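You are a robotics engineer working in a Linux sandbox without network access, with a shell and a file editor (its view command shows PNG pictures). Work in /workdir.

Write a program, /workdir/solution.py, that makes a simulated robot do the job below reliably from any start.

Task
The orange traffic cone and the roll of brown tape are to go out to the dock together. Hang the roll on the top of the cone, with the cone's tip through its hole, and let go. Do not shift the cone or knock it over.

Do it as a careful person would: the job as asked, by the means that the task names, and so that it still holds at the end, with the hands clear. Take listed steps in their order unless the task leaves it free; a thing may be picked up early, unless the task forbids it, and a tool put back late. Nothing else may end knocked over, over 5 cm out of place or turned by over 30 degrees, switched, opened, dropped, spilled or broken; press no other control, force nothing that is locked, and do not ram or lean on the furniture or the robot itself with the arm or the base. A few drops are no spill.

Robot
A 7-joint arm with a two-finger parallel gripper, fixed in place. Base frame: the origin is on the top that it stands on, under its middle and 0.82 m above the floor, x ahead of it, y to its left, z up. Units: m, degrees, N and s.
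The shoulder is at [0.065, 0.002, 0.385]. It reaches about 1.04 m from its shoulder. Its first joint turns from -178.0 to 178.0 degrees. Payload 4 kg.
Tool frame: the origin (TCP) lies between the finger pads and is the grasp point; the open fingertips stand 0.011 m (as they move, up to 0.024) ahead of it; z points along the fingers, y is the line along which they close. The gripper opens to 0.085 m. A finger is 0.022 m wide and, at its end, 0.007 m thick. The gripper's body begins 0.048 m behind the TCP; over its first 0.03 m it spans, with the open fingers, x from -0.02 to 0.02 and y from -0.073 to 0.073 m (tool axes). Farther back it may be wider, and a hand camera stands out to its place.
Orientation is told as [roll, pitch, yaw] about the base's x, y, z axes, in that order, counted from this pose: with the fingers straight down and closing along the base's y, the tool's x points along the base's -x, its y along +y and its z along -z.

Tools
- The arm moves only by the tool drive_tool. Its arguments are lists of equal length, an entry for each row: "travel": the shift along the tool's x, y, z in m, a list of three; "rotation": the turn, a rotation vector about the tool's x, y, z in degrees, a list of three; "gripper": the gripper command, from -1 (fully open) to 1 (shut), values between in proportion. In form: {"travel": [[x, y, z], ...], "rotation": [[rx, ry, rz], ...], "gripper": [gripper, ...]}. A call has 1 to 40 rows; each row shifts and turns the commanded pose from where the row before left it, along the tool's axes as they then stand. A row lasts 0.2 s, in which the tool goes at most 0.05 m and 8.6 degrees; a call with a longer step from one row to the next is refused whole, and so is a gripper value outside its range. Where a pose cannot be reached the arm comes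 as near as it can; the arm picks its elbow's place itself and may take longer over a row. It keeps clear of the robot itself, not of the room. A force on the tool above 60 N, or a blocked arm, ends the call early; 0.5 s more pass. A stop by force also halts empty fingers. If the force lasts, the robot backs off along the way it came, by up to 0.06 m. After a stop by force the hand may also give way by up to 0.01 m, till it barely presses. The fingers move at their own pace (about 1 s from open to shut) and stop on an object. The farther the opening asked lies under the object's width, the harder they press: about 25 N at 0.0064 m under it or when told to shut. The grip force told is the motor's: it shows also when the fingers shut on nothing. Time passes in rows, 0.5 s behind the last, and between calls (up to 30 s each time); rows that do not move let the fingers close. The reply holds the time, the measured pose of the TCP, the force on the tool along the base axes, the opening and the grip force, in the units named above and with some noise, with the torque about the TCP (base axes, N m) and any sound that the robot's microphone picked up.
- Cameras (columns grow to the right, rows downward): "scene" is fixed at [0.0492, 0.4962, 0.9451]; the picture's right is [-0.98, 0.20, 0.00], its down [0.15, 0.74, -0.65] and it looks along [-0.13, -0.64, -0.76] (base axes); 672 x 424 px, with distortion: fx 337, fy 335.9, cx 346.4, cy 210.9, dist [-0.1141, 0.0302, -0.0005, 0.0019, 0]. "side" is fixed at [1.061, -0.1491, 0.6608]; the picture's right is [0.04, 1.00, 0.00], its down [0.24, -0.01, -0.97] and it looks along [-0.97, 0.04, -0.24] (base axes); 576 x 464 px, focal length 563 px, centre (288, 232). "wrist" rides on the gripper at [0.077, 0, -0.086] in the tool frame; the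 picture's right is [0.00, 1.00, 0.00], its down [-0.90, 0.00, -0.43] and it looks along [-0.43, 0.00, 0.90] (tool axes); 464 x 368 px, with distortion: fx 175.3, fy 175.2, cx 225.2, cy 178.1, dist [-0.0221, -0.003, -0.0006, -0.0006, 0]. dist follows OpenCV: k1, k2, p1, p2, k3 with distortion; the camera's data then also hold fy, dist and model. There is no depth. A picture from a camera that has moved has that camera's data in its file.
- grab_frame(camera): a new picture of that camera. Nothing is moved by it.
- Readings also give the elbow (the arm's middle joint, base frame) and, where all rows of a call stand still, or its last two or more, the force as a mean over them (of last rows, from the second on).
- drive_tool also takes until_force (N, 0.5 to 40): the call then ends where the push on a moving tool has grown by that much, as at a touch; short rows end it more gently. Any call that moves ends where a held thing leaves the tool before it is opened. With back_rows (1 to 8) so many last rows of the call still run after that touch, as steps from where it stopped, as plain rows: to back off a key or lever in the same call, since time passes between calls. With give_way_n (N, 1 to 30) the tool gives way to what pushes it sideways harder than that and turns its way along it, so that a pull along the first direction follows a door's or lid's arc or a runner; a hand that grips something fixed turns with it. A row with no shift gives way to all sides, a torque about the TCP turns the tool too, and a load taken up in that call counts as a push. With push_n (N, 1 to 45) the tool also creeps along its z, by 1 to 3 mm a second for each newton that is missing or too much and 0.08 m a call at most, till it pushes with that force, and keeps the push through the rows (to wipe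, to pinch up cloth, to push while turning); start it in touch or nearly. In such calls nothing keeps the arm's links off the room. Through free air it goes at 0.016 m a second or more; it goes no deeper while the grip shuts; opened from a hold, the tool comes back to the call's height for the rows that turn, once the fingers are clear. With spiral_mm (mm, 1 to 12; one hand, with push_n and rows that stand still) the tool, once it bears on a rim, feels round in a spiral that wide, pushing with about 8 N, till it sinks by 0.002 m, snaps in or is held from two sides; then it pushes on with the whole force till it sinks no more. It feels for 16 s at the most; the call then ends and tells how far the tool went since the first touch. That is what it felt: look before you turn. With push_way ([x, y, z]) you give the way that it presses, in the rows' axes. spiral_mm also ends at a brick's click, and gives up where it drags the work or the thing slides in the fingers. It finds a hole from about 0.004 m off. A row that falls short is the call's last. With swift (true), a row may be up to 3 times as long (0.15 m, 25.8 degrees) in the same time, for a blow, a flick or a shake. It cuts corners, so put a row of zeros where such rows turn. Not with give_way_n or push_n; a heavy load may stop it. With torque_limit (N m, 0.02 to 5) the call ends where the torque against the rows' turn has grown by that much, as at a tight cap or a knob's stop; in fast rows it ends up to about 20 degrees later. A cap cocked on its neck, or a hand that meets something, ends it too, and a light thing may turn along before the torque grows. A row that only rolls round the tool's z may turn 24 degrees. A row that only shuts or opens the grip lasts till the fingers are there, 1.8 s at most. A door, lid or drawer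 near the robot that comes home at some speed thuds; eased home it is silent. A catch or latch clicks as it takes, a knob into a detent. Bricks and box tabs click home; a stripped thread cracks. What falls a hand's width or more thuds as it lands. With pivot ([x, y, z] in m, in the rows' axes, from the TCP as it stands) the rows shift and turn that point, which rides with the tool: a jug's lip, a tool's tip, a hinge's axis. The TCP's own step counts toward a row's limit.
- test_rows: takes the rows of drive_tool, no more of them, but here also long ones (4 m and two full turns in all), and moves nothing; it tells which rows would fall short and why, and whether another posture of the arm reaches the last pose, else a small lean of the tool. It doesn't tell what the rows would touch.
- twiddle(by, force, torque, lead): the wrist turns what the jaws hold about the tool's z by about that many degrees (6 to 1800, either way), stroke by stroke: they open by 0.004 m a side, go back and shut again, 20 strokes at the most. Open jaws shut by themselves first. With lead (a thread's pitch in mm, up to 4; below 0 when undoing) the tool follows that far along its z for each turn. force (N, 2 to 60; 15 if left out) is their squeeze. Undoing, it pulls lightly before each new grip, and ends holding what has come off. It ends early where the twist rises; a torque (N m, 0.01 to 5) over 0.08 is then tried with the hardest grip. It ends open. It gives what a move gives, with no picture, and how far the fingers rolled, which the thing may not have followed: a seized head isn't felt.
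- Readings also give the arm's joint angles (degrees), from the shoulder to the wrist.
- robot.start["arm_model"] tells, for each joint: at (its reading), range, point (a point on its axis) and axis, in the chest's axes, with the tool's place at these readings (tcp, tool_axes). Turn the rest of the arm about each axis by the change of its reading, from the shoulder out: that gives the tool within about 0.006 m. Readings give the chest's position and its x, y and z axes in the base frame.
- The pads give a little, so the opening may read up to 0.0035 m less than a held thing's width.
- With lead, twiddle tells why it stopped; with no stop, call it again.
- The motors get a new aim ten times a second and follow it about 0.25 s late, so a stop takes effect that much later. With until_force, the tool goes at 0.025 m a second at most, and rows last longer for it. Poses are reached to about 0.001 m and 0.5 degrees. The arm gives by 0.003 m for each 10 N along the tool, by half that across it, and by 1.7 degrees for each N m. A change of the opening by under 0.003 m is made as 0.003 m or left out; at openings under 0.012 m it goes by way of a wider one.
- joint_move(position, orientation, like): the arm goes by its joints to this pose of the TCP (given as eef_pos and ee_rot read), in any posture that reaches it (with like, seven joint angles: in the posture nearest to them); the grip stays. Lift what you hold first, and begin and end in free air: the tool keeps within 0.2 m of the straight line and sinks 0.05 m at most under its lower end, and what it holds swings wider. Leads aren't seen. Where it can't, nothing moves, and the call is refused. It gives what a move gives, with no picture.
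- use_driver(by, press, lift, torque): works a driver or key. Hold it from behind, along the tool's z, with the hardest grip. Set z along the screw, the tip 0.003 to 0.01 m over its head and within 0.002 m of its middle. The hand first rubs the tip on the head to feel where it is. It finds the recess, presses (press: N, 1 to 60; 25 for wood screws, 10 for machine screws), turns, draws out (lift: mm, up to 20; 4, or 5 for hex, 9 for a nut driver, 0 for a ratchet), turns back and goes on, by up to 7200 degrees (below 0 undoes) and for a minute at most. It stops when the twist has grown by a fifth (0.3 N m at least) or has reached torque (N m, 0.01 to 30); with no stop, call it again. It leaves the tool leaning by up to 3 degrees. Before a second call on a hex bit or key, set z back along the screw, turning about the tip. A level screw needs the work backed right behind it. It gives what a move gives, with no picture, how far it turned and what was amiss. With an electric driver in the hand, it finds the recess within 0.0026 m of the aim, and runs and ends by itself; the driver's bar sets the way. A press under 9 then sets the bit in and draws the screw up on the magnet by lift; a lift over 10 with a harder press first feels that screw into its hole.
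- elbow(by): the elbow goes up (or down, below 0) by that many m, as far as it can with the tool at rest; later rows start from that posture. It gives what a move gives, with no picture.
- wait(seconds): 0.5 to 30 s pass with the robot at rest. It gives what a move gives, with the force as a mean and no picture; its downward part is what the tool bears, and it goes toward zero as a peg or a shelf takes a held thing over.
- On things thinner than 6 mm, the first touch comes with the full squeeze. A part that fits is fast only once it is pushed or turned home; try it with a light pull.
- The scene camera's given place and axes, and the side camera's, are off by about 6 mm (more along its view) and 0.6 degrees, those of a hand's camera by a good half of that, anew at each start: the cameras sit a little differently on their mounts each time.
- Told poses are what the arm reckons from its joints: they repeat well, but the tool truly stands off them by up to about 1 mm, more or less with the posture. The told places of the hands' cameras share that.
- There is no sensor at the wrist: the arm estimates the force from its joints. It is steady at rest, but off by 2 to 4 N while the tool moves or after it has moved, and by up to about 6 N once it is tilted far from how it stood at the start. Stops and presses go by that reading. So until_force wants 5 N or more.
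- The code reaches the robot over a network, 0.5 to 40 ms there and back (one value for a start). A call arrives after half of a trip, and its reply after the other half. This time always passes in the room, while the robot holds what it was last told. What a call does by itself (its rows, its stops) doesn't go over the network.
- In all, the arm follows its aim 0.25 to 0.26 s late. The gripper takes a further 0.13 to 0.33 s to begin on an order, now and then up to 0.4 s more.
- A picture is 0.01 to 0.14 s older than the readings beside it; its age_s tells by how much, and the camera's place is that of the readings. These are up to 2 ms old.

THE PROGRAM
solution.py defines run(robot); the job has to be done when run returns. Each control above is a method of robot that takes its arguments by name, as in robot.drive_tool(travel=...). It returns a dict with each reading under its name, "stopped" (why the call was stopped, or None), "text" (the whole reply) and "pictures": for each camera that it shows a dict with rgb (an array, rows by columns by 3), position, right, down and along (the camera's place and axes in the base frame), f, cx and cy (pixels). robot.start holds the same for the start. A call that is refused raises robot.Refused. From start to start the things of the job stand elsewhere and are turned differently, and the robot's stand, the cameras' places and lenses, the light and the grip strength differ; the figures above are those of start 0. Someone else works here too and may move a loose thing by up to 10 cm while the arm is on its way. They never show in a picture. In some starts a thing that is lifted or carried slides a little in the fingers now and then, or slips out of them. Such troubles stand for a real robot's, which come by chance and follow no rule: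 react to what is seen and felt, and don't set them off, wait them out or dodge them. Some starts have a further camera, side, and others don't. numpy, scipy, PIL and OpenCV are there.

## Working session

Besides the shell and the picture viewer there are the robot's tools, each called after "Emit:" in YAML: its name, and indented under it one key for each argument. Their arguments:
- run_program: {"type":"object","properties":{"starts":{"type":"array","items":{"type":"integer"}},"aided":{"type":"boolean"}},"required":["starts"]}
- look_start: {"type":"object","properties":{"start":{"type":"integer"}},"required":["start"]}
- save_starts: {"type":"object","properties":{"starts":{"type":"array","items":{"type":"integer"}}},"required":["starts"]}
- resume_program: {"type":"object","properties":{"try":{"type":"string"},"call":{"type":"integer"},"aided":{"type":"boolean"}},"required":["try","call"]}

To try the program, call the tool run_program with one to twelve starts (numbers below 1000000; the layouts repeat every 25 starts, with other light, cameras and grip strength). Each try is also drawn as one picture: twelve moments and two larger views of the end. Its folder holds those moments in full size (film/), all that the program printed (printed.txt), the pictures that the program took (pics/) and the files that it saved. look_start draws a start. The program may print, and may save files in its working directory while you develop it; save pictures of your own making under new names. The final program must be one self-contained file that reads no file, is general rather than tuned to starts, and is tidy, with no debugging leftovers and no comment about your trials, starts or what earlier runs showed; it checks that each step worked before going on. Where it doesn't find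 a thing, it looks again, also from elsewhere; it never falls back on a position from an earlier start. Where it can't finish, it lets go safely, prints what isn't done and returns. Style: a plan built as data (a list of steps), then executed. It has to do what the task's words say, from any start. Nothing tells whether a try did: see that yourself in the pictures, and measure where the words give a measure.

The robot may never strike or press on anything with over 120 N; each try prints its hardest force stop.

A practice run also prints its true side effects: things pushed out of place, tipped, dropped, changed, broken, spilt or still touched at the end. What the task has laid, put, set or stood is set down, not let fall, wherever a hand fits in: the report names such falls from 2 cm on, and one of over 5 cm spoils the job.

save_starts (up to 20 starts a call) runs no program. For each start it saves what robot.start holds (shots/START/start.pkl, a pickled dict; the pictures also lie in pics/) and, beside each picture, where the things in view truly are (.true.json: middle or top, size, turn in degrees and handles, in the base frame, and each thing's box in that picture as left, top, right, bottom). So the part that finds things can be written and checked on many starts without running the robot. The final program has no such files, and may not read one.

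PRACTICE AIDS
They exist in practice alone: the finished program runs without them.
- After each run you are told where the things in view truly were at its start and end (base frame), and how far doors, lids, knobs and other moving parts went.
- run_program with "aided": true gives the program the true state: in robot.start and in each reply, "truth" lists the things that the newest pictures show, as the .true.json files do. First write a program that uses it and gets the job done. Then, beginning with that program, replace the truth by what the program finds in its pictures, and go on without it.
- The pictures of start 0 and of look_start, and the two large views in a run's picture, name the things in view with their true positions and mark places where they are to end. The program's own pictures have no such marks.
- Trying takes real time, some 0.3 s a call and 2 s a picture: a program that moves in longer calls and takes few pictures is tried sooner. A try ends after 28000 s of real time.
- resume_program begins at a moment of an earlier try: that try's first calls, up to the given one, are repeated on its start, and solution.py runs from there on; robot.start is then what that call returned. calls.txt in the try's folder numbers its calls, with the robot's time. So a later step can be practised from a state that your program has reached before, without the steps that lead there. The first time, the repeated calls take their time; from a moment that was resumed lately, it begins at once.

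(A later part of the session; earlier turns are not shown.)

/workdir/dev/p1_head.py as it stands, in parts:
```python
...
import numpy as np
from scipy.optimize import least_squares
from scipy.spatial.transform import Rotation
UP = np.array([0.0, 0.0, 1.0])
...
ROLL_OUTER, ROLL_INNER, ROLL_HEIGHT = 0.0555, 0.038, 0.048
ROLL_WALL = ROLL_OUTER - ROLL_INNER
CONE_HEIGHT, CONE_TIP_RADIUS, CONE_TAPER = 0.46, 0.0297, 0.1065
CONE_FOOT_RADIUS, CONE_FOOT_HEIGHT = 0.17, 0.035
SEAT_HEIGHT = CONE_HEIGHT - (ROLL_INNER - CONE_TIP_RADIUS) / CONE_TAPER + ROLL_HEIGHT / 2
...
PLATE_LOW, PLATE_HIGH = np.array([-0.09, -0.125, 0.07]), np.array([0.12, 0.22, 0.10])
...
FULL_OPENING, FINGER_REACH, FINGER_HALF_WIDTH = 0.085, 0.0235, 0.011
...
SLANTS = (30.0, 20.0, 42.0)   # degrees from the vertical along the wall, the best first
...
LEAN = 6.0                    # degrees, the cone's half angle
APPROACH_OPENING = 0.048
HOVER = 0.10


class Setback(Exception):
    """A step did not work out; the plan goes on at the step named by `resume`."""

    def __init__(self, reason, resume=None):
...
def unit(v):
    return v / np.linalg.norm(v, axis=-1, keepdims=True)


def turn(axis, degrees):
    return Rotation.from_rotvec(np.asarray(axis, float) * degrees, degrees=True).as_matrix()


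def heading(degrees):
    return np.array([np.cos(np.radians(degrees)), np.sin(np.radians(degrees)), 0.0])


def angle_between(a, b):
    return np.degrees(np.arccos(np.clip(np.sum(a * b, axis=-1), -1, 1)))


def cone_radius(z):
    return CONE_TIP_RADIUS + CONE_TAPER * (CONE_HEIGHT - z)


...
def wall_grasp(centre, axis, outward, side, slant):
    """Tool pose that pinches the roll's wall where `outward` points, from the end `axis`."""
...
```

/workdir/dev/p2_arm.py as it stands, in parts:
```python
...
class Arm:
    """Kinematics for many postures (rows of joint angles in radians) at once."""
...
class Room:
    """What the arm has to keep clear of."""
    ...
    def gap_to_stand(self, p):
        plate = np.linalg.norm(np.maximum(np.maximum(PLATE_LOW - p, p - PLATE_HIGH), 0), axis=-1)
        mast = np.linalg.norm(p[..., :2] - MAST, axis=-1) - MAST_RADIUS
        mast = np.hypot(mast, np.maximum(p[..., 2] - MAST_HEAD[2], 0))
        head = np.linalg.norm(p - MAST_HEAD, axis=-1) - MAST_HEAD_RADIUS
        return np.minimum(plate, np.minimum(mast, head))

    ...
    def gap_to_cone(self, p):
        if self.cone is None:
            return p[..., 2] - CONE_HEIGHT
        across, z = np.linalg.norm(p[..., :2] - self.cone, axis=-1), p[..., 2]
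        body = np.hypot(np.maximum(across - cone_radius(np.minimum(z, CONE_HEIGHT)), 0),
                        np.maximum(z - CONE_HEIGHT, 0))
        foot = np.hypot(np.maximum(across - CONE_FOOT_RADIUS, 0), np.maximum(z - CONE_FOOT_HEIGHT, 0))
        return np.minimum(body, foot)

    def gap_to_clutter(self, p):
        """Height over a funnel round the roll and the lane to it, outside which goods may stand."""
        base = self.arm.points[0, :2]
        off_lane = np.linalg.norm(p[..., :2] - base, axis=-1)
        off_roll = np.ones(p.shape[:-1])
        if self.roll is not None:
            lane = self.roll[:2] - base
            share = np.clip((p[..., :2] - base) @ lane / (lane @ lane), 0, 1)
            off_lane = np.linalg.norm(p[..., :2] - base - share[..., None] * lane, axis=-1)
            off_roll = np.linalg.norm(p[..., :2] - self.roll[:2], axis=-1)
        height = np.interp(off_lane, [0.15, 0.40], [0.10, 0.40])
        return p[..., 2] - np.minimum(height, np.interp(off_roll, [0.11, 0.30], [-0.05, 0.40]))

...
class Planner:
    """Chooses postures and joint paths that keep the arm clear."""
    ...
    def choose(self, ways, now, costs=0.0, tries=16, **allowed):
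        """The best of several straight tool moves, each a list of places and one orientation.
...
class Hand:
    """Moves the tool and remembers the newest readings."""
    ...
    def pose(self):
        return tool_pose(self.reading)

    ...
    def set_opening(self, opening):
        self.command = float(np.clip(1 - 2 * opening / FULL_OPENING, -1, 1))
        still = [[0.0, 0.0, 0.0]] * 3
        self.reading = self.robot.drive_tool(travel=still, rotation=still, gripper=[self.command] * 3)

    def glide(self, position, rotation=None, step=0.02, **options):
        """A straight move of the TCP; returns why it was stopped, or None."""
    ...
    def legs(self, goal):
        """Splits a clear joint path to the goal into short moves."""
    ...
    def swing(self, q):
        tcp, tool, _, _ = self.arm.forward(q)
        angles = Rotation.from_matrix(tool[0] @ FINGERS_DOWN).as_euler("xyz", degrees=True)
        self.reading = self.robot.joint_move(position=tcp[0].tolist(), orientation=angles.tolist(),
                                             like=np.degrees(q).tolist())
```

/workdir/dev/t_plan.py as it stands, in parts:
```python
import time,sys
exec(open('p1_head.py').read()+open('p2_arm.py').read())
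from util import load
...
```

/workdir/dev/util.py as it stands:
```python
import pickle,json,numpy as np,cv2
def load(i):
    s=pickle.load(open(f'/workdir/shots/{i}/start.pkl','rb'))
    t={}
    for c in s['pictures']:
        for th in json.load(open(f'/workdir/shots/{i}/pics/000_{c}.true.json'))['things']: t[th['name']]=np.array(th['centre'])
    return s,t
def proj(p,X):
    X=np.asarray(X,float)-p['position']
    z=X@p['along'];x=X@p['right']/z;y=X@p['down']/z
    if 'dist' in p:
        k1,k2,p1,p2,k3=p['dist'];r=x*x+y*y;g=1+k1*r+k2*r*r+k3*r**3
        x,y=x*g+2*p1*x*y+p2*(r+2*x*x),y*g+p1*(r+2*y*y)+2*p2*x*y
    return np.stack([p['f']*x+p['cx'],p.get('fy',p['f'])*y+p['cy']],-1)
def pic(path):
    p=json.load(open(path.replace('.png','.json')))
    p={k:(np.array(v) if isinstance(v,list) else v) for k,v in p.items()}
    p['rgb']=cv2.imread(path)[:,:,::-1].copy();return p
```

Emit:
resume_program:
  try: "004_start1"
  call: 22
  aided: true

```text
start 1: the program ran to its end; ended at 38 s after 15 calls; force stops 0; side effects: none; picture: runs/005_start1/film.png
truly, at the start (base frame, m): tape roll middle [0.705, 0.32, 0.024], turned 87.0 degrees; traffic cone middle [0.353, -0.006, 0.23], turned -176.0 degrees
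truly, at the end (base frame, m): tape roll middle [0.352, -0.006, 0.429], turned 103.0 degrees; traffic cone middle [0.353, -0.006, 0.23], turned -176.0 degrees
start 24.9 [0.3041, -0.0128, 0.5598] [7.0, 29.6, -86.5] F [-2.0, 1.2, -1.9] w 0.0216 24.8  [('tape', [0.353, -0.005, 0.531], 6), ('traf', [0.353, -0.006, 0.23], 0)]
aim 25.9 [0.3047, -0.0138, 0.534] [0.0, 29.9, -90.0] F [-1.5, -0.7, -2.8] w 0.0216 24.5  [('tape', [0.35, -0.006, 0.5], 0), ('traf', [0.353, -0.006, 0.23], 0)]
in 27.7 [0.3056, -0.0138, 0.5012] [-0.1, 30.0, -90.1] F [-1.5, -0.3, -2.2] w 0.0216 24.8  [('tape', [0.351, -0.006, 0.467], 0), ('traf', [0.353, -0.006, 0.23], 0)]
open 29.2 [0.3056, -0.0138, 0.5014] [-0.1, 30.0, -90.1] F [-1.1, 0.4, -1.2] w 0.03 0.0  [('tape', [0.353, -0.006, 0.429], 1), ('traf', [0.353, -0.006, 0.23], 0)]
out 31.2 [0.3057, -0.0143, 0.5314] [0.0, 29.9, -90.0] F [-3.3, 0.0, -1.2] w 0.03 0.1  [('tape', [0.353, -0.006, 0.429], 1), ('traf', [0.353, -0.006, 0.23], 0)]
press 36.2 [0.3052, -0.0135, 0.4784] [0.2, 29.9, -89.8] F [-1.7, 0.5, 0.2] w 0.0 20.2 stopped in row 14: t [('tape', [0.352, -0.006, 0.429], 1), ('traf', [0.353, -0.006, 0.23], 0)]
out 37.9 [0.3064, -0.0128, 0.5081] [-0.3, 29.8, -90.1] F [-1.9, -0.6, -1.4] w 0.0 20.8  [('tape', [0.352, -0.006, 0.429], 1), ('traf', [0.353, -0.006, 0.23], 0)]
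```

```bash
cd /workdir/dev; cat > col.py <<'E'
from util import *
import collections
M=collections.Counter()
def bal(rgb):
    f=rgb.astype(np.float32);s=f.sum(-1);ok=(s>90)&(f.max(-1)<245)
    g=np.ones(3)
    for lim in(.12,.07,.05):
        c=f*g;c/=c.sum(-1,keepdims=True)+1e-6;m=ok&(c.max(-1)-c.min(-1)<lim);v=np.median(c[m],0);g=g*v.mean()/v
    return f*g,g
R=collections.defaultdict(list)
for i in range(35):
    s,t=load(i)
    for c,p in s['pictures'].items():
        M[c,p.get('model'),p['rgb'].shape]+=1
        f,g=bal(p['rgb']);R['gain'].append(g)
        def samp(X):
            uv=proj(p,X).round().astype(int);ok=(uv>=0).all(1)&(uv[:,0]<f.shape[1])&(uv[:,1]<f.shape[0])
            return f[uv[ok,1],uv[ok,0]]
        a=np.linspace(0,6.28,60)
        for name,X in (('roll',t['tape roll']+np.c_[.048*np.cos(a),.048*np.sin(a),a*0+.02]),('cone',t['traffic cone']+np.c_[a*0,a*0,.13+a/80])):
            v=samp(X)
            if len(v)<30: continue
            w=(v[:,0]-v[:,2])/(v.sum(1)+15);k=w>.12
            if k.sum()<10: print(i,c,name,'hidden',np.percentile(w,80).round(2));continue
            v=v[k];R[name+c].append([np.median(w[k]),np.median((v[:,1]-v[:,2])/(v[:,0]-v[:,2])),np.median(v.sum(1))/3])
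print(M)
for k,v in R.items(): print(k,len(v),np.percentile(v,[0,10,50,90,100],axis=0).T.round(2).tolist())
print([ (load(i)[0]['pictures']['wrist']['f'],load(i)[0]['pictures']['wrist']['dist'][0].item()) for i in range(8)])
for i in range(0,35,4):
    s,t=load(i);p=s['pictures']['wrist'];from scipy.spatial.transform import Rotation as Ro
    Rm=Ro.from_euler('xyz',s['ee_rot'],degrees=True).as_matrix()@np.diag([-1,1,-1]);print((Rm.T@(p['position']-s['eef_pos'])).round(4),(Rm.T@p['along']).round(3),p['cx'],p['cy'])
E
python3 col.py
```

```text
0 scene cone hidden -0.06
7 wrist roll hidden 0.1
Counter({('scene', 'radial', (424, 672, 3)): 35, ('wrist', 'radial', (368, 464, 3)): 35, ('side', None, (464, 576, 3)): 35})
gain 105 [[0.84, 0.91, 0.97, 1.01, 1.05], [0.96, 0.98, 1.0, 1.01, 1.02], [0.95, 0.99, 1.03, 1.13, 1.21]]
rollscene 35 [[0.19, 0.23, 0.27, 0.32, 0.36], [0.42, 0.43, 0.44, 0.46, 0.5], [34.53, 44.04, 57.83, 79.81, 89.63]]
rollside 35 [[0.21, 0.24, 0.29, 0.34, 0.4], [0.41, 0.43, 0.45, 0.46, 0.48], [32.56, 45.76, 64.07, 79.64, 99.95]]
coneside 35 [[0.18, 0.21, 0.27, 0.39, 0.41], [0.26, 0.31, 0.33, 0.38, 0.4], [63.04, 73.28, 119.34, 140.64, 163.95]]
conescene 34 [[0.24, 0.28, 0.33, 0.47, 0.49], [0.3, 0.32, 0.33, 0.36, 0.38], [46.27, 52.83, 97.4, 128.37, 146.24]]
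rollwrist 33 [[0.13, 0.16, 0.19, 0.3, 0.34], [0.34, 0.39, 0.45, 0.47, 0.5], [50.26, 60.34, 80.66, 94.31, 109.07]]
conewrist 33 [[0.17, 0.24, 0.37, 0.43, 0.46], [0.29, 0.31, 0.33, 0.36, 0.45], [41.94, 68.74, 94.51, 137.54, 168.57]]
[(175.3, -0.0221), (175.3, -0.0221), (175.3, -0.0221), (175.3, -0.0221), (175.3, -0.0221), (175.3, -0.0221), (175.3, -0.0221), (175.3, -0.0221)]
[ 0.0765  0.0008 -0.0858] [-0.429 -0.001  0.903] 225.2 178.1
[ 0.0761 -0.0002 -0.0857] [-0.43   0.     0.903] 225.2 178.1
[ 0.0775 -0.0007 -0.0857] [-0.43   0.     0.903] 225.2 178.1
[ 0.0769 -0.0006 -0.0857] [-0.432  0.002  0.902] 225.2 178.1
[ 0.0763  0.0006 -0.0857] [-0.431 -0.     0.902] 225.2 178.1
[ 0.0774  0.0002 -0.086 ] [-0.43  -0.001  0.903] 225.2 178.1
[ 0.0765  0.0003 -0.0856] [-0.431  0.002  0.902] 225.2 178.1
[ 0.0772  0.0006 -0.0856] [-0.43   0.002  0.903] 225.2 178.1
[ 0.0761 -0.0008 -0.0858] [-0.43  -0.001  0.903] 225.2 178.1
```

```bash
cd /workdir/dev; sed -i 's/^SEAT_HEIGHT = .*/SEAT_HEIGHT = 0.429           # middle of the roll when it hangs on the cone/; s/^ROLL_OUTER, ROLL_INNER, ROLL_HEIGHT = .*/ROLL_OUTER, ROLL_INNER, ROLL_HEIGHT = 0.0555, 0.0378, 0.048\nCORE_RADIUS = 0.040           # middle of the pale card core/' p1_head.py
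sed -i 's/^from scipy.optimize import least_squares/from scipy import ndimage\nfrom scipy.optimize import least_squares/' p1_head.py
cat > p3_see.py <<'E'

# ---------------------------------------------------------------- seeing

def ramp(value, low, high):
    return np.clip((value - low) / (high - low), 0, 1)


def white_balanced(rgb):
    """Scales the channels so that the greyish pixels become grey."""
    rgb = rgb.astype(np.float32)
    pixels = rgb[::3, ::3].reshape(-1, 3)
    pixels = pixels[(pixels.sum(1) > 90) & (pixels.max(1) < 245)]
    gains = np.ones(3, np.float32)
    for tolerance in (0.12, 0.07, 0.05):
        shares = pixels * gains / (pixels * gains).sum(1, keepdims=True)
        greyish = shares[np.ptp(shares, axis=1) < tolerance]
        if len(greyish) > 100:
            gains *= 1 / 3 / np.median(greyish, axis=0)
    return rgb * gains


class Picture:
    """A camera's picture with its geometry and colour maps."""

    def __init__(self, data, shift=0.0):
        self.position = np.array(data["position"], float) + shift
        self.axes = np.array([data["right"], data["down"], data["along"]], float)
        self.focal = np.array([data["f"], data.get("fy", data["f"])], float)
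        self.centre = np.array([data["cx"], data["cy"]], float)
        self.dist = np.array(data.get("dist", np.zeros(5)), float)
        rgb = white_balanced(data["rgb"])
        self.grey = rgb.mean(-1)
        self.redness = rgb[..., 0] - rgb[..., 2]
        r, g, b = cv2.split(cv2.GaussianBlur(rgb, (0, 0), 1.0))
        self.warmth = (r - b) / (r + g + b + 15)
        hue = (g - b) / np.maximum(r - b, 1)
        self.warm = ramp(self.warmth, 0.06, 0.16)
        self.brown = self.warm * ramp(hue, 0.31, 0.39) * ramp(hue, 0.64, 0.53)
        self.orange = self.warm * ramp(hue, 0.10, 0.22) * ramp(hue, 0.48, 0.39)
        self.hidden = np.zeros(self.grey.shape, np.float32)

    def project(self, points):
        local = (points - self.position) @ self.axes.T
        x, y = np.moveaxis(np.clip(local[..., :2] / np.maximum(local[..., 2:], 1e-3), -2, 2), -1, 0)
        k1, k2, p1, p2, k3 = self.dist
        rr = np.minimum(x * x + y * y, 3.5)
        scale = 1 + rr * (k1 + rr * (k2 + rr * k3))
        bent = [x * scale + 2 * p1 * x * y + p2 * (rr + 2 * x * x), y * scale + p1 * (rr + 2 * y * y) + 2 * p2 * x * y]
        return np.where(local[..., 2:] > 1e-3, np.stack(bent, -1) * self.focal + self.centre, -1e3)

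    def read(self, image, points, outside=0.0):
        """The image's values where the points appear."""
        u, v = np.moveaxis(self.project(points), -1, 0)
        return ndimage.map_coordinates(image, [v, u], order=1, cval=outside)

    def hide_fingers(self, tcp, tool, opening):
        """Marks the pixels that the hand's own fingers cover."""
        tip, face = np.interp(opening, [0.02, 0.05, FULL_OPENING], [0.025, 0.022, 0.013]), opening / 2 - 0.002
        sections = [(0.013, face, face + 0.013, tip), (0.013, face, face + 0.018, tip - 0.037),
                    (0.018, face - 0.004, face + 0.036, tip - 0.05), (0.024, -0.002, 0.075, -0.075)]
        for side in (1, -1):
            for pair in zip(sections, sections[1:]):
                corners = [[sx * x, side * y, z] for x, y0, y1, z in pair for sx in (1, -1) for y in (y0, y1)]
                pixels = self.project(tcp + np.array(corners) @ tool.T).astype(np.int32)
                cv2.fillConvexPoly(self.hidden, cv2.convexHull(pixels), 1.0)
        self.hidden = cv2.dilate(self.hidden, np.ones((7, 7)))


def cross_axes(axis):
    """Two unit vectors square to the axis (or to each of several axes) and to each other."""
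    first = unit(np.cross(axis, [0.31, 0.47, 0.11]))
    return first, np.cross(axis, first)


def spokes(axis, count):
    first, second = cross_axes(axis)
    angles = np.linspace(0, 2 * np.pi, count, endpoint=False)[:, None]
    return first[..., None, :] * np.cos(angles) + second[..., None, :] * np.sin(angles)


def roll_scores(picture, centres, axis):
    """For each centre: the share of a roll's outline that is brown inside and plain outside."""
    scores = np.zeros(len(centres))
    likely = picture.read(ndimage.maximum_filter(picture.brown, 61), centres) > 0.5
    rays = centres[likely] - picture.position
    outward = spokes(unit(rays), 20)
    along = (outward @ axis)[..., None]
    rim = (centres[likely, None] + ROLL_OUTER * unit(outward - along * axis)
           + ROLL_HEIGHT / 2 * np.clip(8 * along, -1, 1) * axis)
    inside = picture.read(picture.brown, rim - 0.007 * outward)
    outside = picture.read(picture.warm, rim + 0.009 * outward, outside=1.0)
    scores[likely] = (inside * (1 - outside)).mean(1)
    return scores


def cone_scores(picture, places):
    """For each place on the bench: how well orange and white bands and plain flanks match."""
    scores = np.zeros(len(places))
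    feet = np.c_[places, np.zeros(len(places))]
    likely = np.max([picture.read(picture.orange, feet + z * UP) for z in (0.12, 0.42)], axis=0) > 0.3
    feet = feet[likely]
    toward = unit((picture.position - feet) * [1, 1, 0])
    across = np.cross(UP, toward)

    def band(image, heights, angles, extra=0.0):
        values = [picture.read(image, feet + z * UP + (cone_radius(z) + extra)
                               * (np.cos(a) * toward + np.sin(a) * across))
                  for z in heights for a in np.radians(angles)]
        return np.mean(values, axis=0)

    front, flanks = (-55, 0, 55), (-90, 90)
    orange = np.mean([band(picture.orange, heights, front)
                      for heights in ((0.07, 0.16), (0.26, 0.285), (0.36, 0.40, 0.445))], axis=0)
    white = band(picture.orange, (0.195, 0.235, 0.31, 0.33), front)
    beside = band(picture.orange, (0.10, 0.16, 0.27, 0.37, 0.44), flanks, extra=0.015)
    scores[likely] = np.maximum(orange - white - beside, 0)
    return scores


def best_places(score, pictures, step=0.007, reach=1.05):
    """The best matching places on the bench over all pictures, as (score, place), the best first."""
    line = np.arange(-reach, reach, step)
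    grid = np.stack(np.meshgrid(line, line, indexing="ij"), -1)
    total = 0.0
    for picture in pictures:
        scores = score(picture, grid.reshape(-1, 2)).reshape(grid.shape[:2]) ** 2
        total = total + 0.5 * scores + 0.5 * ndimage.maximum_filter(scores, 5)
    total = ndimage.gaussian_filter(total, 0.7) * (np.linalg.norm(grid, axis=-1) < reach)
    peaks = (total == ndimage.maximum_filter(total, 15)) & (total > 0)
    return sorted(zip(np.sqrt(total[peaks]), grid[peaks]), key=lambda peak: -peak[0])[:4]


def strongest(response, offsets, span):
    """For each profile: the offset of the response's peak within the span, and its height."""
    within = np.abs(offsets) <= span
    peak = np.argmax(response[:, within], axis=1)
    height = response[:, within].max(1)
    return offsets[within][peak], np.where((peak > 0) & (peak < within.sum() - 1), height, 0)


def image_normals(picture, points, tangents):
    along = unit(picture.project(points + 1e-3 * tangents) - picture.project(points) + 1e-9)
    return along[:, ::-1] * [1, -1]


def fit_roll(picture, centre, axis, tilt_doubt):
    """Fits the roll to its pale core and its outline.

    Returns its centre, its axis and the share of the core that was found in place.
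    """
    step, count = 0.0002, 90
    offsets = np.arange(-80, 81) * step
    axis = expected = axis * np.sign(axis @ (picture.position - centre))
    for span in (0.007, 0.004, 0.002, 0.002):
        outward = spokes(axis, count)
        wall_seen = np.sum(outward * (picture.position - centre), axis=1) > ROLL_OUTER
        core = CORE_RADIUS * outward + ROLL_HEIGHT / 2 * axis
        rim = ROLL_OUTER * outward + np.where(wall_seen, -1, 1)[:, None] * ROLL_HEIGHT / 2 * axis

        def profiles(image, ring):
            values = picture.read(image, centre + ring[:, None] + offsets[:, None] * outward[:, None])
            return ndimage.median_filter(values, (3, 1), mode="wrap")

        grey = ndimage.gaussian_filter1d(np.log(profiles(picture.grey, core) + 10), 5, axis=1)
        ridge = grey - (np.roll(grey, 20, 1) + np.roll(grey, -20, 1)) / 2
        ridge *= profiles(picture.warm, core + 0.006 * outward)
        core_shift, core_strength = strongest(ridge, offsets, span)
        fall = -ndimage.gaussian_filter1d(profiles(picture.redness, rim), 5, axis=1, order=1)
        rim_shift, rim_strength = strongest(fall * profiles(picture.warm, rim - 0.004 * outward), offsets, span)

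        model, both = np.r_[core, rim], np.r_[outward, outward]
        found = centre + model + np.r_[core_shift, rim_shift][:, None] * both
        usable = np.r_[core_strength > 0.08, rim_strength > max(0.3, 0.4 * np.percentile(rim_strength, 70))]
        usable &= picture.read(picture.hidden, found, outside=1.0) < 0.5
        if usable[:count].mean() < 0.2:
            return centre, axis, 0.0
        weights = np.r_[np.ones(count), np.where(wall_seen, 0.4, 0.8)]
        pixels, normals = picture.project(found), image_normals(picture, found, np.cross(axis, both))
        pivots = np.array(cross_axes(axis))

        def misses(change):
            moved = centre + change[:3] + Rotation.from_rotvec(change[3:] @ pivots).apply(model)
            return np.sum((picture.project(moved) - pixels) * normals, axis=1)

        def residuals(change):
            miss = misses(change)[usable]
            tilt = Rotation.from_rotvec(change[3:] @ pivots).apply(axis) - expected
            return np.r_[weights[usable] * miss / (0.25 + miss ** 2) ** 0.25, tilt / np.radians(tilt_doubt)]

        change = least_squares(residuals, np.zeros(5), x_scale=[1e-3] * 3 + [0.02] * 2).x
        share = np.mean((usable & (np.abs(misses(change)) < 0.9))[:count])
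        centre, axis = centre + change[:3], Rotation.from_rotvec(change[3:] @ pivots).apply(axis)
    return centre, axis, share


def cone_outline(picture, place, lowest):
    """Points along the outline of the cone above a height, as the picture's camera sees it."""
    bend = np.radians(np.linspace(0, 90, 10))
    heights = np.r_[lowest, CONE_HEIGHT - TIP_ROUNDING * (1 - np.sin(bend))]
    radii = np.r_[cone_radius(lowest), cone_radius(heights[1]) - TIP_ROUNDING * (1 - np.cos(bend))]
    surface = (radii[:, None, None] * spokes(UP, 120) + heights[:, None, None] * UP).reshape(-1, 3) + [*place, 0]
    local = (surface - picture.position) @ picture.axes.T
    flat = local[:, :2] / np.maximum(local[:, 2:], 1e-3)
    ring = cv2.convexHull((1e3 * flat).astype(np.float32), returnPoints=False)[:, 0]
    ring = np.r_[ring, ring[0]]
    run = np.r_[0, np.cumsum(np.linalg.norm(np.diff(flat[ring], axis=0), axis=1))]
    marks = np.linspace(0, run[-1], 140, endpoint=False)
    points = np.stack([np.interp(marks, run, column) for column in surface[ring].T], 1)
    tangents = unit(np.roll(points, -1, 0) - np.roll(points, 1, 0))
    outward = unit(np.cross(tangents, points - picture.position))
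    outward *= np.sign(np.sum(outward * (points - [*place, lowest + 0.03]), axis=1))[:, None]
    upper = points[:, 2] > lowest + 0.005
    return points[upper], tangents[upper], outward[upper]


def behind_roll(picture, points, roll):
    """Which points the roll covers in the picture."""
    centre, axis = roll
    rays = points - picture.position
    radii = []
    for face in (centre + ROLL_HEIGHT / 2 * axis, centre - ROLL_HEIGHT / 2 * axis):
        share = np.minimum((face - picture.position) @ axis / (rays @ axis), 1)
        offset = picture.position + share[:, None] * rays - face
        radii.append(np.linalg.norm(np.cross(offset, axis), axis=1))
    return (np.max(radii, axis=0) > ROLL_INNER - 0.001) & (np.min(radii, axis=0) < ROLL_OUTER + 0.002)


def fit_cone(picture, place, spans, roll=None):
    """Fits the cone's place to the outline of its top; returns it and the outline points that agree."""
    step = 0.0002
    offsets = np.arange(-110, 111) * step
    for span in spans:
        points, tangents, outward = cone_outline(picture, place, 0.355)
        across = points[:, None] + offsets[:, None] * outward[:, None]
        fall = -ndimage.gaussian_filter1d(picture.read(picture.redness, across), 5, axis=1, order=1)
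        fall *= picture.read(picture.orange, across - 0.003 * outward[:, None])
        shift, strength = strongest(fall, offsets, span)
        found = points + shift[:, None] * outward
        usable = (strength > max(0.8, 0.3 * strength.max()))
        usable &= picture.read(picture.hidden, found, outside=1.0) < 0.5
        if roll is not None:
            usable &= ~behind_roll(picture, found, roll)
        if usable.sum() < 10:
            return place, 0
        points, outward, shift = points[usable], outward[usable], shift[usable]

        def misses(change):
            return (outward[:, :2] @ change[:2] + change[2]) - 1e3 * shift

        def residuals(change):
            miss = misses(change)
            return np.r_[miss / (0.25 + miss ** 2) ** 0.25, change[:2] / 10, change[2] / 0.25]

        change = least_squares(residuals, np.zeros(3)).x
        place = place + 1e-3 * change[:2]
    fit_cone.last = change[2], np.median(np.abs(misses(change)))
    return place, int(np.sum(np.abs(misses(change)) < 1.0))

E
sed -i 's/^CONE_FOOT_RADIUS/TIP_ROUNDING = 0.009\nCONE_FOOT_RADIUS/' p1_head.py
cat > t_coarse.py <<'E'
import time,sys
exec(open('p1_head.py').read()+open('p3_see.py').read())
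from util import load
for i in range(35):
    s,t=load(i);t0=time.time()
    P={c:Picture(p) for c,p in s['pictures'].items()}
    out=f'{i:2d}'
    for cams in (('scene','wrist','side'),('scene','wrist')):
        ps=[P[c] for c in cams]
        for name,f in (('traffic cone',cone_scores),('tape roll',lambda p,g:roll_scores(p,np.c_[g,np.full(len(g),.024)],UP))):
            b=best_places(f,ps)
            out+=' | %s %.2f e%3.0f 2nd %.2f'%(name[-4:],b[0][0],1e3*np.linalg.norm(b[0][1]-t[name][:2]),b[1][0] if len(b)>1 else 0)
    print(out,round(time.time()-t0,1))
E
python3 t_coarse.py
```

```text
 0 | cone 0.97 e 34 2nd 0.21 | roll 0.74 e  3 2nd 0.50 | cone 0.28 e  4 2nd 0.21 | roll 0.48 e  3 2nd 0.45 1.3
 1 | cone 1.41 e 25 2nd 0.31 | roll 1.31 e 10 2nd 0.47 | cone 1.02 e 25 2nd 0.31 | roll 0.99 e 10 2nd 0.47 0.9
 2 | cone 1.40 e 10 2nd 0.33 | roll 0.91 e  6 2nd 0.42 | cone 1.24 e 16 2nd 0.24 | roll 0.63 e 23 2nd 0.42 1.3
 3 | cone 1.39 e  6 2nd 0.35 | roll 1.11 e  3 2nd 0.42 | cone 1.24 e  6 2nd 0.25 | roll 0.71 e  9 2nd 0.32 1.7
 4 | cone 1.32 e 12 2nd 0.42 | roll 1.28 e  6 2nd 0.49 | cone 1.09 e 17 2nd 0.28 | roll 1.06 e 17 2nd 0.49 1.2
 5 | cone 1.21 e  6 2nd 0.31 | roll 1.36 e  6 2nd 0.44 | cone 0.96 e  4 2nd 0.31 | roll 1.05 e  6 2nd 0.44 1.6
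 6 | cone 1.34 e  7 2nd 0.30 | roll 1.25 e  7 2nd 0.58 | cone 1.07 e  9 2nd 0.30 | roll 0.94 e  7 2nd 0.52 1.2
 7 | cone 1.26 e  3 2nd 0.29 | roll 1.13 e 10 2nd 0.44 | cone 1.10 e  5 2nd 0.29 | roll 0.77 e  4 2nd 0.40 1.6
 8 | cone 1.47 e 14 2nd 0.26 | roll 1.12 e  7 2nd 0.44 | cone 1.12 e 14 2nd 0.26 | roll 0.88 e 12 2nd 0.44 1.2
 9 | cone 1.15 e  4 2nd 0.30 | roll 1.27 e 11 2nd 0.49 | cone 0.85 e 16 2nd 0.30 | roll 0.92 e 10 2nd 0.49 1.4
10 | cone 1.44 e  9 2nd 0.32 | roll 1.19 e  3 2nd 0.48 | cone 1.09 e  7 2nd 0.31 | roll 0.92 e 11 2nd 0.48 1.3
11 | cone 1.40 e  6 2nd 0.27 | roll 1.23 e 11 2nd 0.46 | cone 1.08 e  6 2nd 0.27 | roll 0.92 e  8 2nd 0.41 1.1
12 | cone 1.38 e  8 2nd 0.38 | roll 1.11 e  6 2nd 0.43 | cone 1.29 e  8 2nd 0.38 | roll 0.70 e  5 2nd 0.43 1.2
13 | cone 1.43 e 11 2nd 0.32 | roll 1.39 e  6 2nd 0.48 | cone 1.16 e 11 2nd 0.32 | roll 1.04 e  8 2nd 0.48 1.0
14 | cone 1.41 e  5 2nd 0.31 | roll 0.95 e  2 2nd 0.42 | cone 1.04 e 14 2nd 0.25 | roll 0.67 e 24 2nd 0.41 1.1
15 | cone 1.33 e  2 2nd 0.31 | roll 1.27 e  5 2nd 0.38 | cone 1.05 e 12 2nd 0.24 | roll 0.95 e  8 2nd 0.38 0.9
16 | cone 1.13 e 19 2nd 0.27 | roll 1.37 e  9 2nd 0.42 | cone 0.79 e 10 2nd 0.22 | roll 1.16 e 11 2nd 0.42 1.0
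17 | cone 1.46 e 12 2nd 0.29 | roll 1.14 e  2 2nd 0.44 | cone 1.15 e  6 2nd 0.29 | roll 0.86 e  5 2nd 0.42 0.9
18 | cone 1.46 e 10 2nd 0.32 | roll 1.42 e 11 2nd 0.45 | cone 1.15 e  5 2nd 0.29 | roll 1.14 e 11 2nd 0.44 1.1
19 | cone 1.37 e 15 2nd 0.33 | roll 1.33 e  0 2nd 0.43 | cone 1.08 e  1 2nd 0.30 | roll 1.13 e  0 2nd 0.42 1.2
20 | cone 1.36 e  7 2nd 0.30 | roll 1.41 e  3 2nd 0.39 | cone 0.98 e  9 2nd 0.30 | roll 1.08 e  9 2nd 0.39 0.7
21 | cone 1.38 e  9 2nd 0.31 | roll 1.28 e  7 2nd 0.42 | cone 1.12 e 16 2nd 0.31 | roll 1.01 e 11 2nd 0.35 1.1
22 | cone 1.44 e  3 2nd 0.32 | roll 1.17 e  3 2nd 0.45 | cone 1.13 e  3 2nd 0.26 | roll 0.85 e 12 2nd 0.45 1.0
23 | cone 1.38 e  4 2nd 0.29 | roll 1.24 e  2 2nd 0.58 | cone 1.01 e  6 2nd 0.29 | roll 0.99 e  5 2nd 0.48 1.2
24 | cone 1.30 e 12 2nd 0.27 | roll 1.21 e  8 2nd 0.70 | cone 1.13 e  8 2nd 0.27 | roll 0.92 e  6 2nd 0.41 1.1
25 | cone 1.14 e 11 2nd 0.36 | roll 0.99 e  3 2nd 0.41 | cone 0.98 e 25 2nd 0.33 | roll 0.91 e  9 2nd 0.41 1.0
26 | cone 1.34 e  7 2nd 0.32 | roll 1.48 e  3 2nd 0.50 | cone 0.94 e  7 2nd 0.32 | roll 1.17 e  3 2nd 0.39 1.5
27 | cone 1.43 e  7 2nd 0.30 | roll 1.25 e  4 2nd 0.51 | cone 1.16 e  0 2nd 0.30 | roll 0.93 e  4 2nd 0.51 1.1
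28 | cone 1.45 e  6 2nd 0.39 | roll 1.22 e  3 2nd 0.45 | cone 1.28 e 13 2nd 0.23 | roll 0.96 e  9 2nd 0.34 1.2
29 | cone 1.16 e 18 2nd 0.29 | roll 1.14 e 11 2nd 0.35 | cone 0.98 e 27 2nd 0.28 | roll 0.97 e  4 2nd 0.35 1.1
30 | cone 1.38 e 16 2nd 0.29 | roll 1.17 e  8 2nd 0.49 | cone 1.08 e 16 2nd 0.27 | roll 0.89 e 16 2nd 0.49 1.3
31 | cone 1.31 e  7 2nd 0.31 | roll 1.21 e  9 2nd 0.44 | cone 1.02 e  6 2nd 0.24 | roll 0.87 e  9 2nd 0.44 1.3
32 | cone 1.46 e  5 2nd 0.25 | roll 1.16 e  7 2nd 0.39 | cone 1.22 e  5 2nd 0.25 | roll 0.79 e 13 2nd 0.39 1.1
33 | cone 1.53 e  5 2nd 0.27 | roll 1.26 e  3 2nd 0.40 | cone 1.27 e  5 2nd 0.27 | roll 0.97 e 10 2nd 0.37 1.0
34 | cone 1.32 e  6 2nd 0.26 | roll 1.19 e  6 2nd 0.48 | cone 1.09 e  4 2nd 0.26 | roll 0.86 e  9 2nd 0.43 1.2
```

```bash
cd /workdir/dev; cat > p4_job.py <<'E'

# ---------------------------------------------------------------- the job

class Job:
    """The steps of the job and what they have found out."""

    def __init__(self, robot):
        self.robot = robot
        self.arm = Arm(robot.start)
        self.room = Room(self.arm)
        self.planner = Planner(self.arm, self.room)
        self.hand = Hand(robot, self.arm, self.planner)
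        self.fixed_cameras = [name for name in robot.start["pictures"] if name != "wrist"]
        self.camera_shift = np.zeros(3)
        self.roll_axis = UP
        self.grasp = None
        self.toward_hand = None
        self.taken_at = None

        tcp, tool = self.hand.pose
        wrist = Picture(robot.start["pictures"]["wrist"])
        self.camera_place, self.camera_axes = tool.T @ (wrist.position - tcp), wrist.axes @ tool
        self.first_pictures = [wrist] + [Picture(robot.start["pictures"][name]) for name in self.fixed_cameras]

    # -- looking

    def wrist_picture(self):
        tcp, tool = self.hand.pose
        picture = Picture(self.robot.grab_frame(camera="wrist")["pictures"]["wrist"], tool @ self.camera_shift)
        picture.hide_fingers(tcp, tool, self.hand.opening)
        return picture

    def fresh_pictures(self):
        if self.hand.reading is self.robot.start:
            return list(self.first_pictures)
        return [self.wrist_picture()] + [Picture(self.robot.grab_frame(camera=name)["pictures"][name])
                                         for name in self.fixed_cameras]

    def look_at(self, target, heights, pans=()):
        """Brings the hand camera over a point and returns a picture, and one more for each pan."""
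        aim = unit(self.camera_axes[2] - 0.15 * self.camera_axes[1])
        frame = np.column_stack([self.camera_axes[0], np.cross(aim, self.camera_axes[0]), aim])
        ways, costs = [], []
        for height in heights:
            for offset in [np.zeros(3)] + [r * heading(a) for r in (0.12, 0.25, 0.4) for a in range(0, 360, 45)]:
                eye = np.r_[target[:2], height] + offset
                sight = np.linspace(eye, target, 30)[:-3]
                gap = self.room.gap_to_stand(sight).min()
                if self.room.cone is not None:
                    gap = min(gap, self.room.gap_to_cone(sight).min())
                along = unit(target - eye)
                for angle in range(0, 360, 45):
                    right = unit(np.cross(along, heading(angle)))
                    tool = np.column_stack([right, np.cross(along, right), along]) @ frame.T
                    tcp = eye - tool @ self.camera_place
                    ways.append(([tcp] + [tcp + np.array(pan) @ self.camera_axes[:2] @ tool.T for pan in pans], tool))
                    costs.append(5 * np.linalg.norm(offset) + 40 * max(0.06 - gap, 0) + 2 * abs(height - heights[0]))
        choice = self.planner.choose(ways, self.hand.joints, costs, tries=4)
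        if choice is None:
            return []
        self.travel(choice[1])
        pictures = [self.wrist_picture()]
        for place in ways[choice[0]][0][1:]:
            self.hand.glide(place, step=0.03)
            pictures.append(self.wrist_picture())
        return pictures

    def places_around(self):
        """Points all round the stand, the nearest to the hand first."""
        places = [0.55 * heading(angle)[:2] for angle in range(-135, 136, 45)]
        return sorted(places, key=lambda place: np.linalg.norm(place - self.hand.pose[0][:2]))

    def roll_near(self, picture, centre, axis, reach, heights=(0.0,), tilt_doubt=1.0):
        """The roll's centre and axis, if the picture shows it within reach of the given centre."""
        line = np.arange(-reach, reach + 1e-6, 0.003)
        centres = centre + np.stack(np.meshgrid(line, line, heights), -1).reshape(-1, 3)
        best = centres[np.argmax(roll_scores(picture, centres, axis))]
        centre, axis, share = fit_roll(picture, best, axis, tilt_doubt)
        self.note('roll', centre, axis, share)
        return (centre, axis) if share > 0.35 else None

    def see_lying_roll(self, reach):
        """Updates the roll's place from a new picture; returns how far off the old one was."""
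        picture = self.wrist_picture()
        seen = self.roll_near(picture, self.room.roll, self.roll_axis, reach)
        if seen is None:
            raise Setback("the roll is not where it was", resume="find the roll")
        centre, axis = seen
        rise = centre[2] - ROLL_HEIGHT / 2
        if abs(rise) < 0.014 and angle_between(axis, UP) < 5:
            self.camera_shift -= self.hand.pose[1].T @ (rise * UP)
            centre, axis = centre - rise * UP, UP
        moved = np.linalg.norm(centre - self.room.roll)
        self.room.roll, self.roll_axis = centre, axis
        return moved

    def see_held_roll(self, picture):
        """Measures how the roll sits in the fingers."""
        tcp, tool = self.hand.pose
        centre, axis = self.room.load
        seen = self.roll_near(picture, tcp + tool @ centre, tool @ axis, 0.009,
                              heights=np.arange(-0.018, 0.007, 0.003), tilt_doubt=4.0)
        if seen is None:
            raise Setback("the roll cannot be made out in the fingers", resume="put the roll back")
        self.room.load = tool.T @ (seen[0] - tcp), tool.T @ seen[1]
        return seen

    # -- moving

    def check_grip(self, resume="find the roll"):
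        if self.room.load is not None and self.hand.opening < ROLL_WALL / 2:
            self.room.load = None
            raise Setback("the roll slipped out of the fingers", resume=resume)

    def travel(self, goal):
        for posture in self.hand.legs(goal):
            self.hand.swing(posture)
            self.check_grip()
            if self.hand.reading["stopped"]:
                raise Setback("the arm was stopped on its way")

    def grasp_pose(self, outward, side, slant):
        outward = unit(outward - (outward @ self.roll_axis) * self.roll_axis)
        return wall_grasp(self.room.roll, self.roll_axis, outward, side, slant)

    def way_up(self):
        """Shifts that lift the roll, first drawing it out from under the stand's plate if need be."""
        centre = self.room.roll
        away = (centre - np.clip(centre, PLATE_LOW, PLATE_HIGH)) * [1, 1, 0]
        missing = ROLL_OUTER + 0.012 - np.linalg.norm(away)
        pull = missing * unit(away) if missing > 0 and away.any() and centre[2] < PLATE_LOW[2] else np.zeros(3)
        return [0.007 * UP, 0.007 * UP + pull, HOVER * UP + pull]

    def hanging_pose(self, height, toward_hand, back=0.0):
        """Tool pose that holds the roll on the cone's axis at a height, or that far back from it."""
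        centre, axis = self.room.load
        outward = unit(np.cross(np.cross(axis, -centre), axis))
        lean = turn(np.cross(UP, toward_hand), LEAN)
        tool = (lean @ np.column_stack([toward_hand, UP, np.cross(toward_hand, UP)])
                @ np.array([outward, axis, np.cross(outward, axis)]))
        place = np.r_[self.room.cone, height] + OFF_CENTRE * toward_hand - back * unit(tool[:, 0] * [1, 1, 0])
        return place - tool @ centre, tool

    # -- steps

    def find_cone(self):
        self.room.cone = None
        pictures = self.fresh_pictures()
        targets = [place for _, place in best_places(cone_scores, pictures)[:1]] + self.places_around()
        for target in [None] + targets:
            if target is not None:
                pictures += self.look_at(np.r_[target, 0.2], heights=(0.72, 0.8))
            for score, place in best_places(cone_scores, pictures)[:1]:
                if score > 0.7:
                    self.room.cone = place
                    return
        raise Setback("the cone is nowhere to be seen")

    def find_roll(self):
        self.room.roll = None
        self.hand.set_opening(FULL_OPENING)

        def flat(picture, places):
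            return roll_scores(picture, np.c_[places, np.full(len(places), ROLL_HEIGHT / 2)], UP)

        targets = [place for score, place in best_places(flat, self.fresh_pictures())[:2] if score > 0.4]
        for target in targets + self.places_around():
            pictures = self.look_at(np.r_[target, 0.0], heights=(0.6, 0.52, 0.68), pans=PANS)
            for score, place in (best_places(flat, pictures)[:1] if pictures else []):
                self.note('survey', score, place)
                if score > 0.6 * np.sqrt(len(pictures)):
                    self.room.roll, self.roll_axis = np.r_[place, ROLL_HEIGHT / 2], UP
                    return
        raise Setback("the roll is nowhere to be seen")

    def reach_over_roll(self):
        grasps = [(outward, side, slant) for slant in SLANTS for side in (1, -1)
                  for outward in spokes(self.roll_axis, 24) if outward[2] > -0.3]
        shifts = [height * self.roll_axis for height in np.linspace(HOVER, 0, 3)] + self.way_up()[1:]
        poses = [self.grasp_pose(*grasp) for grasp in grasps]
        choice = self.planner.choose([(tcp + np.array(shifts), tool) for tcp, tool in poses], self.hand.joints,
                                     [0.1 * abs(slant - SLANTS[0]) for _, _, slant in grasps], at_bench=True)
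        if choice is None:
            raise Setback("the roll is out of reach", resume="find the roll")
        self.grasp = grasps[choice[0]]
        self.note('grasp', *self.grasp, self.planner.last, np.degrees(choice[1]))
        self.hand.set_opening(APPROACH_OPENING)
        self.travel(choice[1])
        if self.see_lying_roll(reach=0.15) > 0.03:
            raise Setback("the roll lies elsewhere than planned for")

    def straddle_wall(self):
        for height, options in ((0.035, {}), (0.0, {"until_force": 8, "step": 0.005})):
            tcp, tool = self.grasp_pose(*self.grasp)
            stopped = self.hand.glide(tcp + height * self.roll_axis, tool, **options)
            try:
                if stopped or self.see_lying_roll(reach=0.12 if height else 0.012) > 0.01:
                    raise Setback("the fingers did not come down on both sides of the wall", "reach over the roll")
            except Setback:
                self.hand.glide(tcp + HOVER * self.roll_axis, tool)
                raise
        self.hand.glide(*self.grasp_pose(*self.grasp))

    def grip_wall(self):
        self.hand.set_opening(0.0)
        tcp, tool = self.hand.pose
        if not ROLL_WALL - 0.004 < self.hand.opening < ROLL_WALL + 0.010:
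            self.hand.set_opening(APPROACH_OPENING)
            self.hand.glide(tcp + HOVER * self.roll_axis)
            raise Setback("the fingers did not shut on the wall", resume="reach over the roll")
        self.room.load = tool.T @ (self.room.roll - tcp), tool.T @ self.roll_axis
        self.taken_at = tcp, tool

    def lift_roll(self):
        for shift in self.way_up():
            if np.linalg.norm(self.taken_at[0] + shift - self.hand.pose[0]) > 0.003:
                self.hand.glide(self.taken_at[0] + shift, step=0.012)
                self.check_grip()
        self.see_held_roll(self.wrist_picture())

    def carry_to_cone(self):
        headings = [heading(angle) for angle in range(0, 360, 10)]
        stations = [(VIEW_HEIGHT, VIEW_BACK), (VIEW_HEIGHT, VIEW_BACK / 2), (ABOVE_HEIGHT, 0),
                    (RELEASE_HEIGHT, 0), (VIEW_HEIGHT, 0)]
        ways = [([self.hanging_pose(height, toward, back)[0] for height, back in stations],
                 self.hanging_pose(VIEW_HEIGHT, toward)[1]) for toward in headings]
        choice = self.planner.choose(ways, self.hand.joints, tries=40, at_cone=True)
        if choice is None:
            raise Setback("the cone's tip is out of reach", resume="put the roll back")
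        self.toward_hand = headings[choice[0]]
        self.note('place', self.toward_hand, self.planner.last, np.degrees(choice[1]))
        self.travel(choice[1])

    def sight_cone(self):
        picture = self.wrist_picture()
        roll = self.see_held_roll(picture)
        line = np.arange(-0.15, 0.15, 0.004)
        places = self.room.cone + np.stack(np.meshgrid(line, line), -1).reshape(-1, 2)
        scores = cone_scores(picture, places)
        place, agreeing = fit_cone(picture, places[np.argmax(scores)], (0.016, 0.008, 0.004, 0.002), roll)
        self.note('cone', scores.max(), places[np.argmax(scores)], place, agreeing, fit_cone.last)
        if agreeing < 30:
            raise Setback("the cone is not where it was", resume="find the cone again")
        moved, self.room.cone = np.linalg.norm(place - self.room.cone), place
        if moved > 0.04:
            raise Setback("the cone stands elsewhere than planned for", resume="carry the roll to the cone")

    def line_up(self):
        for height in (ABOVE_HEIGHT, ENTERED_HEIGHT):
            if height == ABOVE_HEIGHT:
                self.hand.glide(*self.hanging_pose(VIEW_HEIGHT - 0.01, self.toward_hand))
            stopped = self.hand.glide(*self.hanging_pose(height, self.toward_hand), step=0.005, until_force=7)
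            self.check_grip(resume="draw the hand back")
            picture = self.wrist_picture()
            place, agreeing = fit_cone(picture, self.room.cone, (0.005, 0.003, 0.002), self.see_held_roll(picture))
            self.note('cone', place, agreeing, fit_cone.last)
            if stopped or agreeing < 15:
                self.hand.glide(*self.hanging_pose(VIEW_HEIGHT, self.toward_hand))
                raise Setback("the tip is not in line with the hole", resume="carry the roll to the cone")
            self.room.cone = place
            self.hand.glide(*self.hanging_pose(height, self.toward_hand))

    def lower_roll(self):
        tcp, tool = self.hanging_pose(RELEASE_HEIGHT, self.toward_hand)
        self.hand.glide(tcp, tool, step=0.003, until_force=7)
        self.check_grip(resume="draw the hand back")
        self.note('lowered', self.hand.pose[0] - tcp, self.hand.reading['ft_force'], self.hand.reading['stopped'], peek=True)
        if self.hand.pose[0][2] - tcp[2] > 0.005:
            self.hand.glide(*self.hanging_pose(VIEW_HEIGHT, self.toward_hand))
            raise Setback("the roll caught on the tip", resume="carry the roll to the cone")

    def let_go(self):
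        self.hand.set_opening(self.hand.opening + 0.004)
        self.room.load = None
        self.note('open', self.hand.reading['ft_force'], self.hand.opening, peek=True)

    def draw_back(self):
        leaning = turn(np.cross(UP, self.toward_hand), LEAN) @ UP
        self.hand.glide(self.hand.pose[0] + 0.025 * leaning + 0.001 * self.toward_hand, step=0.005)
        self.hand.glide(self.hand.pose[0] + 0.07 * UP)

    def check_result(self):
        seat = np.r_[self.room.cone, SEAT_HEIGHT]
        picture = self.wrist_picture()
        seen = self.roll_near(picture, seat, UP, 0.009, heights=np.arange(-0.006, 0.02, 0.003), tilt_doubt=4.0)
        if seen is None or np.linalg.norm(seen[0] - seat) > 0.012:
            raise Setback("the roll does not hang on the cone", resume="find the roll")


PLAN = [
    ("find the cone", Job.find_cone),
    ("find the roll", Job.find_roll),
    ("reach over the roll", Job.reach_over_roll),
    ("straddle its wall", Job.straddle_wall),
    ("grip the wall", Job.grip_wall),
    ("lift the roll", Job.lift_roll),
    ("carry the roll to the cone", Job.carry_to_cone),
    ("sight the cone's tip", Job.sight_cone),
    ("bring the hole over the tip", Job.line_up),
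    ("lower the roll", Job.lower_roll),
    ("let go", Job.let_go),
    ("draw the hand back", Job.draw_back),
    ("check the result", Job.check_result),
]


def run(robot):
    job = Job(robot)
    names = [name for name, _ in PLAN]
    index, setbacks = 0, 0
    while index < len(PLAN):
        name, step = PLAN[index]
        try:
            step(job)
            index += 1
        except (Setback, robot.Refused) as setback:
            print(f"{name}: {setback}")
            setbacks += 1
            resume = getattr(setback, "resume", None) or name
            if setbacks > 5 or resume not in names:
                print("Not done: the roll does not hang on the cone.")
                return
            index = names.index(resume)
    print("Done: the roll hangs on the cone.")
E
python3 - <<'E'
s=open('p1_head.py').read()
s=s.replace("HOVER = 0.10\n","""HOVER = 0.10
PANS = ((0.07, 0.0), (0.0, -0.07))
OFF_CENTRE = 0.0036           # of the leaning roll's middle, toward the hand
VIEW_HEIGHT, VIEW_BACK = 0.535, 0.11
ABOVE_HEIGHT, ENTERED_HEIGHT, RELEASE_HEIGHT = 0.502, 0.47, 0.444
""")
open('p1_head.py','w').write(s)
s=open('p2_arm.py').read()
s=s.replace("""            return p[..., 2] - CONE_HEIGHT
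""","""            from_base = np.linalg.norm(p[..., :2] - self.arm.points[0, :2], axis=-1)
            return np.hypot(np.maximum(0.17 - from_base, 0), np.maximum(p[..., 2] - CONE_HEIGHT, 0))
""")
s=s.replace("height = np.interp(off_lane, [0.15, 0.40], [0.10, 0.40])","height = np.interp(off_lane, [0.15, 0.40], [0.10, 0.35])")
open('p2_arm.py','w').write(s)
E
cat > hook.py <<'E'


# ---- development hooks
import json as _json
np.set_printoptions(precision=4, suppress=True, linewidth=200)
class _Spy:
    def __init__(s, robot):
        s._r = robot; s.start = robot.start; s.Refused = robot.Refused; s.T = {}; s.log = []; s.last = robot.start; s.n = 0
        s.take(robot.start)
    def take(s, r):
        for t in r.get('truth') or []: s.T[t['name']] = t
    def __getattr__(s, name):
        f = getattr(s._r, name)
        def call(**k):
            r = f(**k); s.n += 1
            if name == 'grab_frame':
                s.take(r); s.log.append(dict(taken=r.get('taken'), cam=k['camera'], truth=r.get('truth'), reading={a: s.last[a] for a in ('eef_pos', 'ee_rot', 'grip_width', 'joint angles')}, step=_Spy.step))
                _json.dump(s.log, open('piclog.json', 'w'), default=str)
            else:
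                s.last = r
                extra = [l for l in r['text'].split('\n') if l.split(':')[0] not in r and l.strip()] + ['%s: %s' % (a, r[a]) for a in r if 'sound' in a or 'hear' in a]
                if extra: print('   !', s.n, name, r.get('time_s'), r.get('eef_pos'), r.get('grip_width'), ' / '.join(extra)[:200])
            return r
        return call
def _note(self, tag, *a, peek=False):
    s = self.robot
    if peek and s.T: s.grab_frame(camera='wrist')
    out = [np.round(x, 4) if not isinstance(x, (str, type(None))) else x for x in a]
    tr = ''
    if 'tape roll' in s.T and 'traffic cone' in s.T:
        r, c = np.array(s.T['tape roll']['centre']), np.array(s.T['traffic cone']['centre'])
        if tag == 'roll': tr = 'ERR %s tilt %.0f/%s true %s' % ((1e3 * (a[0] - r)).round(1), angle_between(a[1], UP), s.T['tape roll']['tilt'], r); out = [out[2], 'w', self.hand.opening]
        elif tag == 'cone': tr = 'ERR %s' % (1e3 * (a[-3] - c[:2])).round(1)
        elif peek: tr = 'roll-cone %s z %s tilt %s cone %s %s' % ((1e3 * (r - c)[:2]).round(), r[2], s.T['tape roll']['tilt'], c[:2], s.T['traffic cone']['tilt'])
    elif tag == 'roll': out = [out[0], round(float(angle_between(a[1], UP))), out[2], 'w', self.hand.opening]
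    print('  ', s.n, tag, *out, tr)
Job.note = _note
def _wrap(name, f):
    def g(job):
        _Spy.step = name; return f(job)
    return g
for _i, _s in enumerate(PLAN): PLAN[_i] = (_s[0], _wrap(_s[0], _s[1])) + tuple(_s[2:])
_Spy.step = ''
_run = run
def run(robot): _run(_Spy(robot))
E
cat > build.sh <<'E'
cd /workdir/dev; cat p1_head.py p2_arm.py p3_see.py p4_job.py hook.py > ../solution.py; python3 -c "import ast;ast.parse(open('../solution.py').read())"
E
sh build.sh
```

```text
(no output)
```

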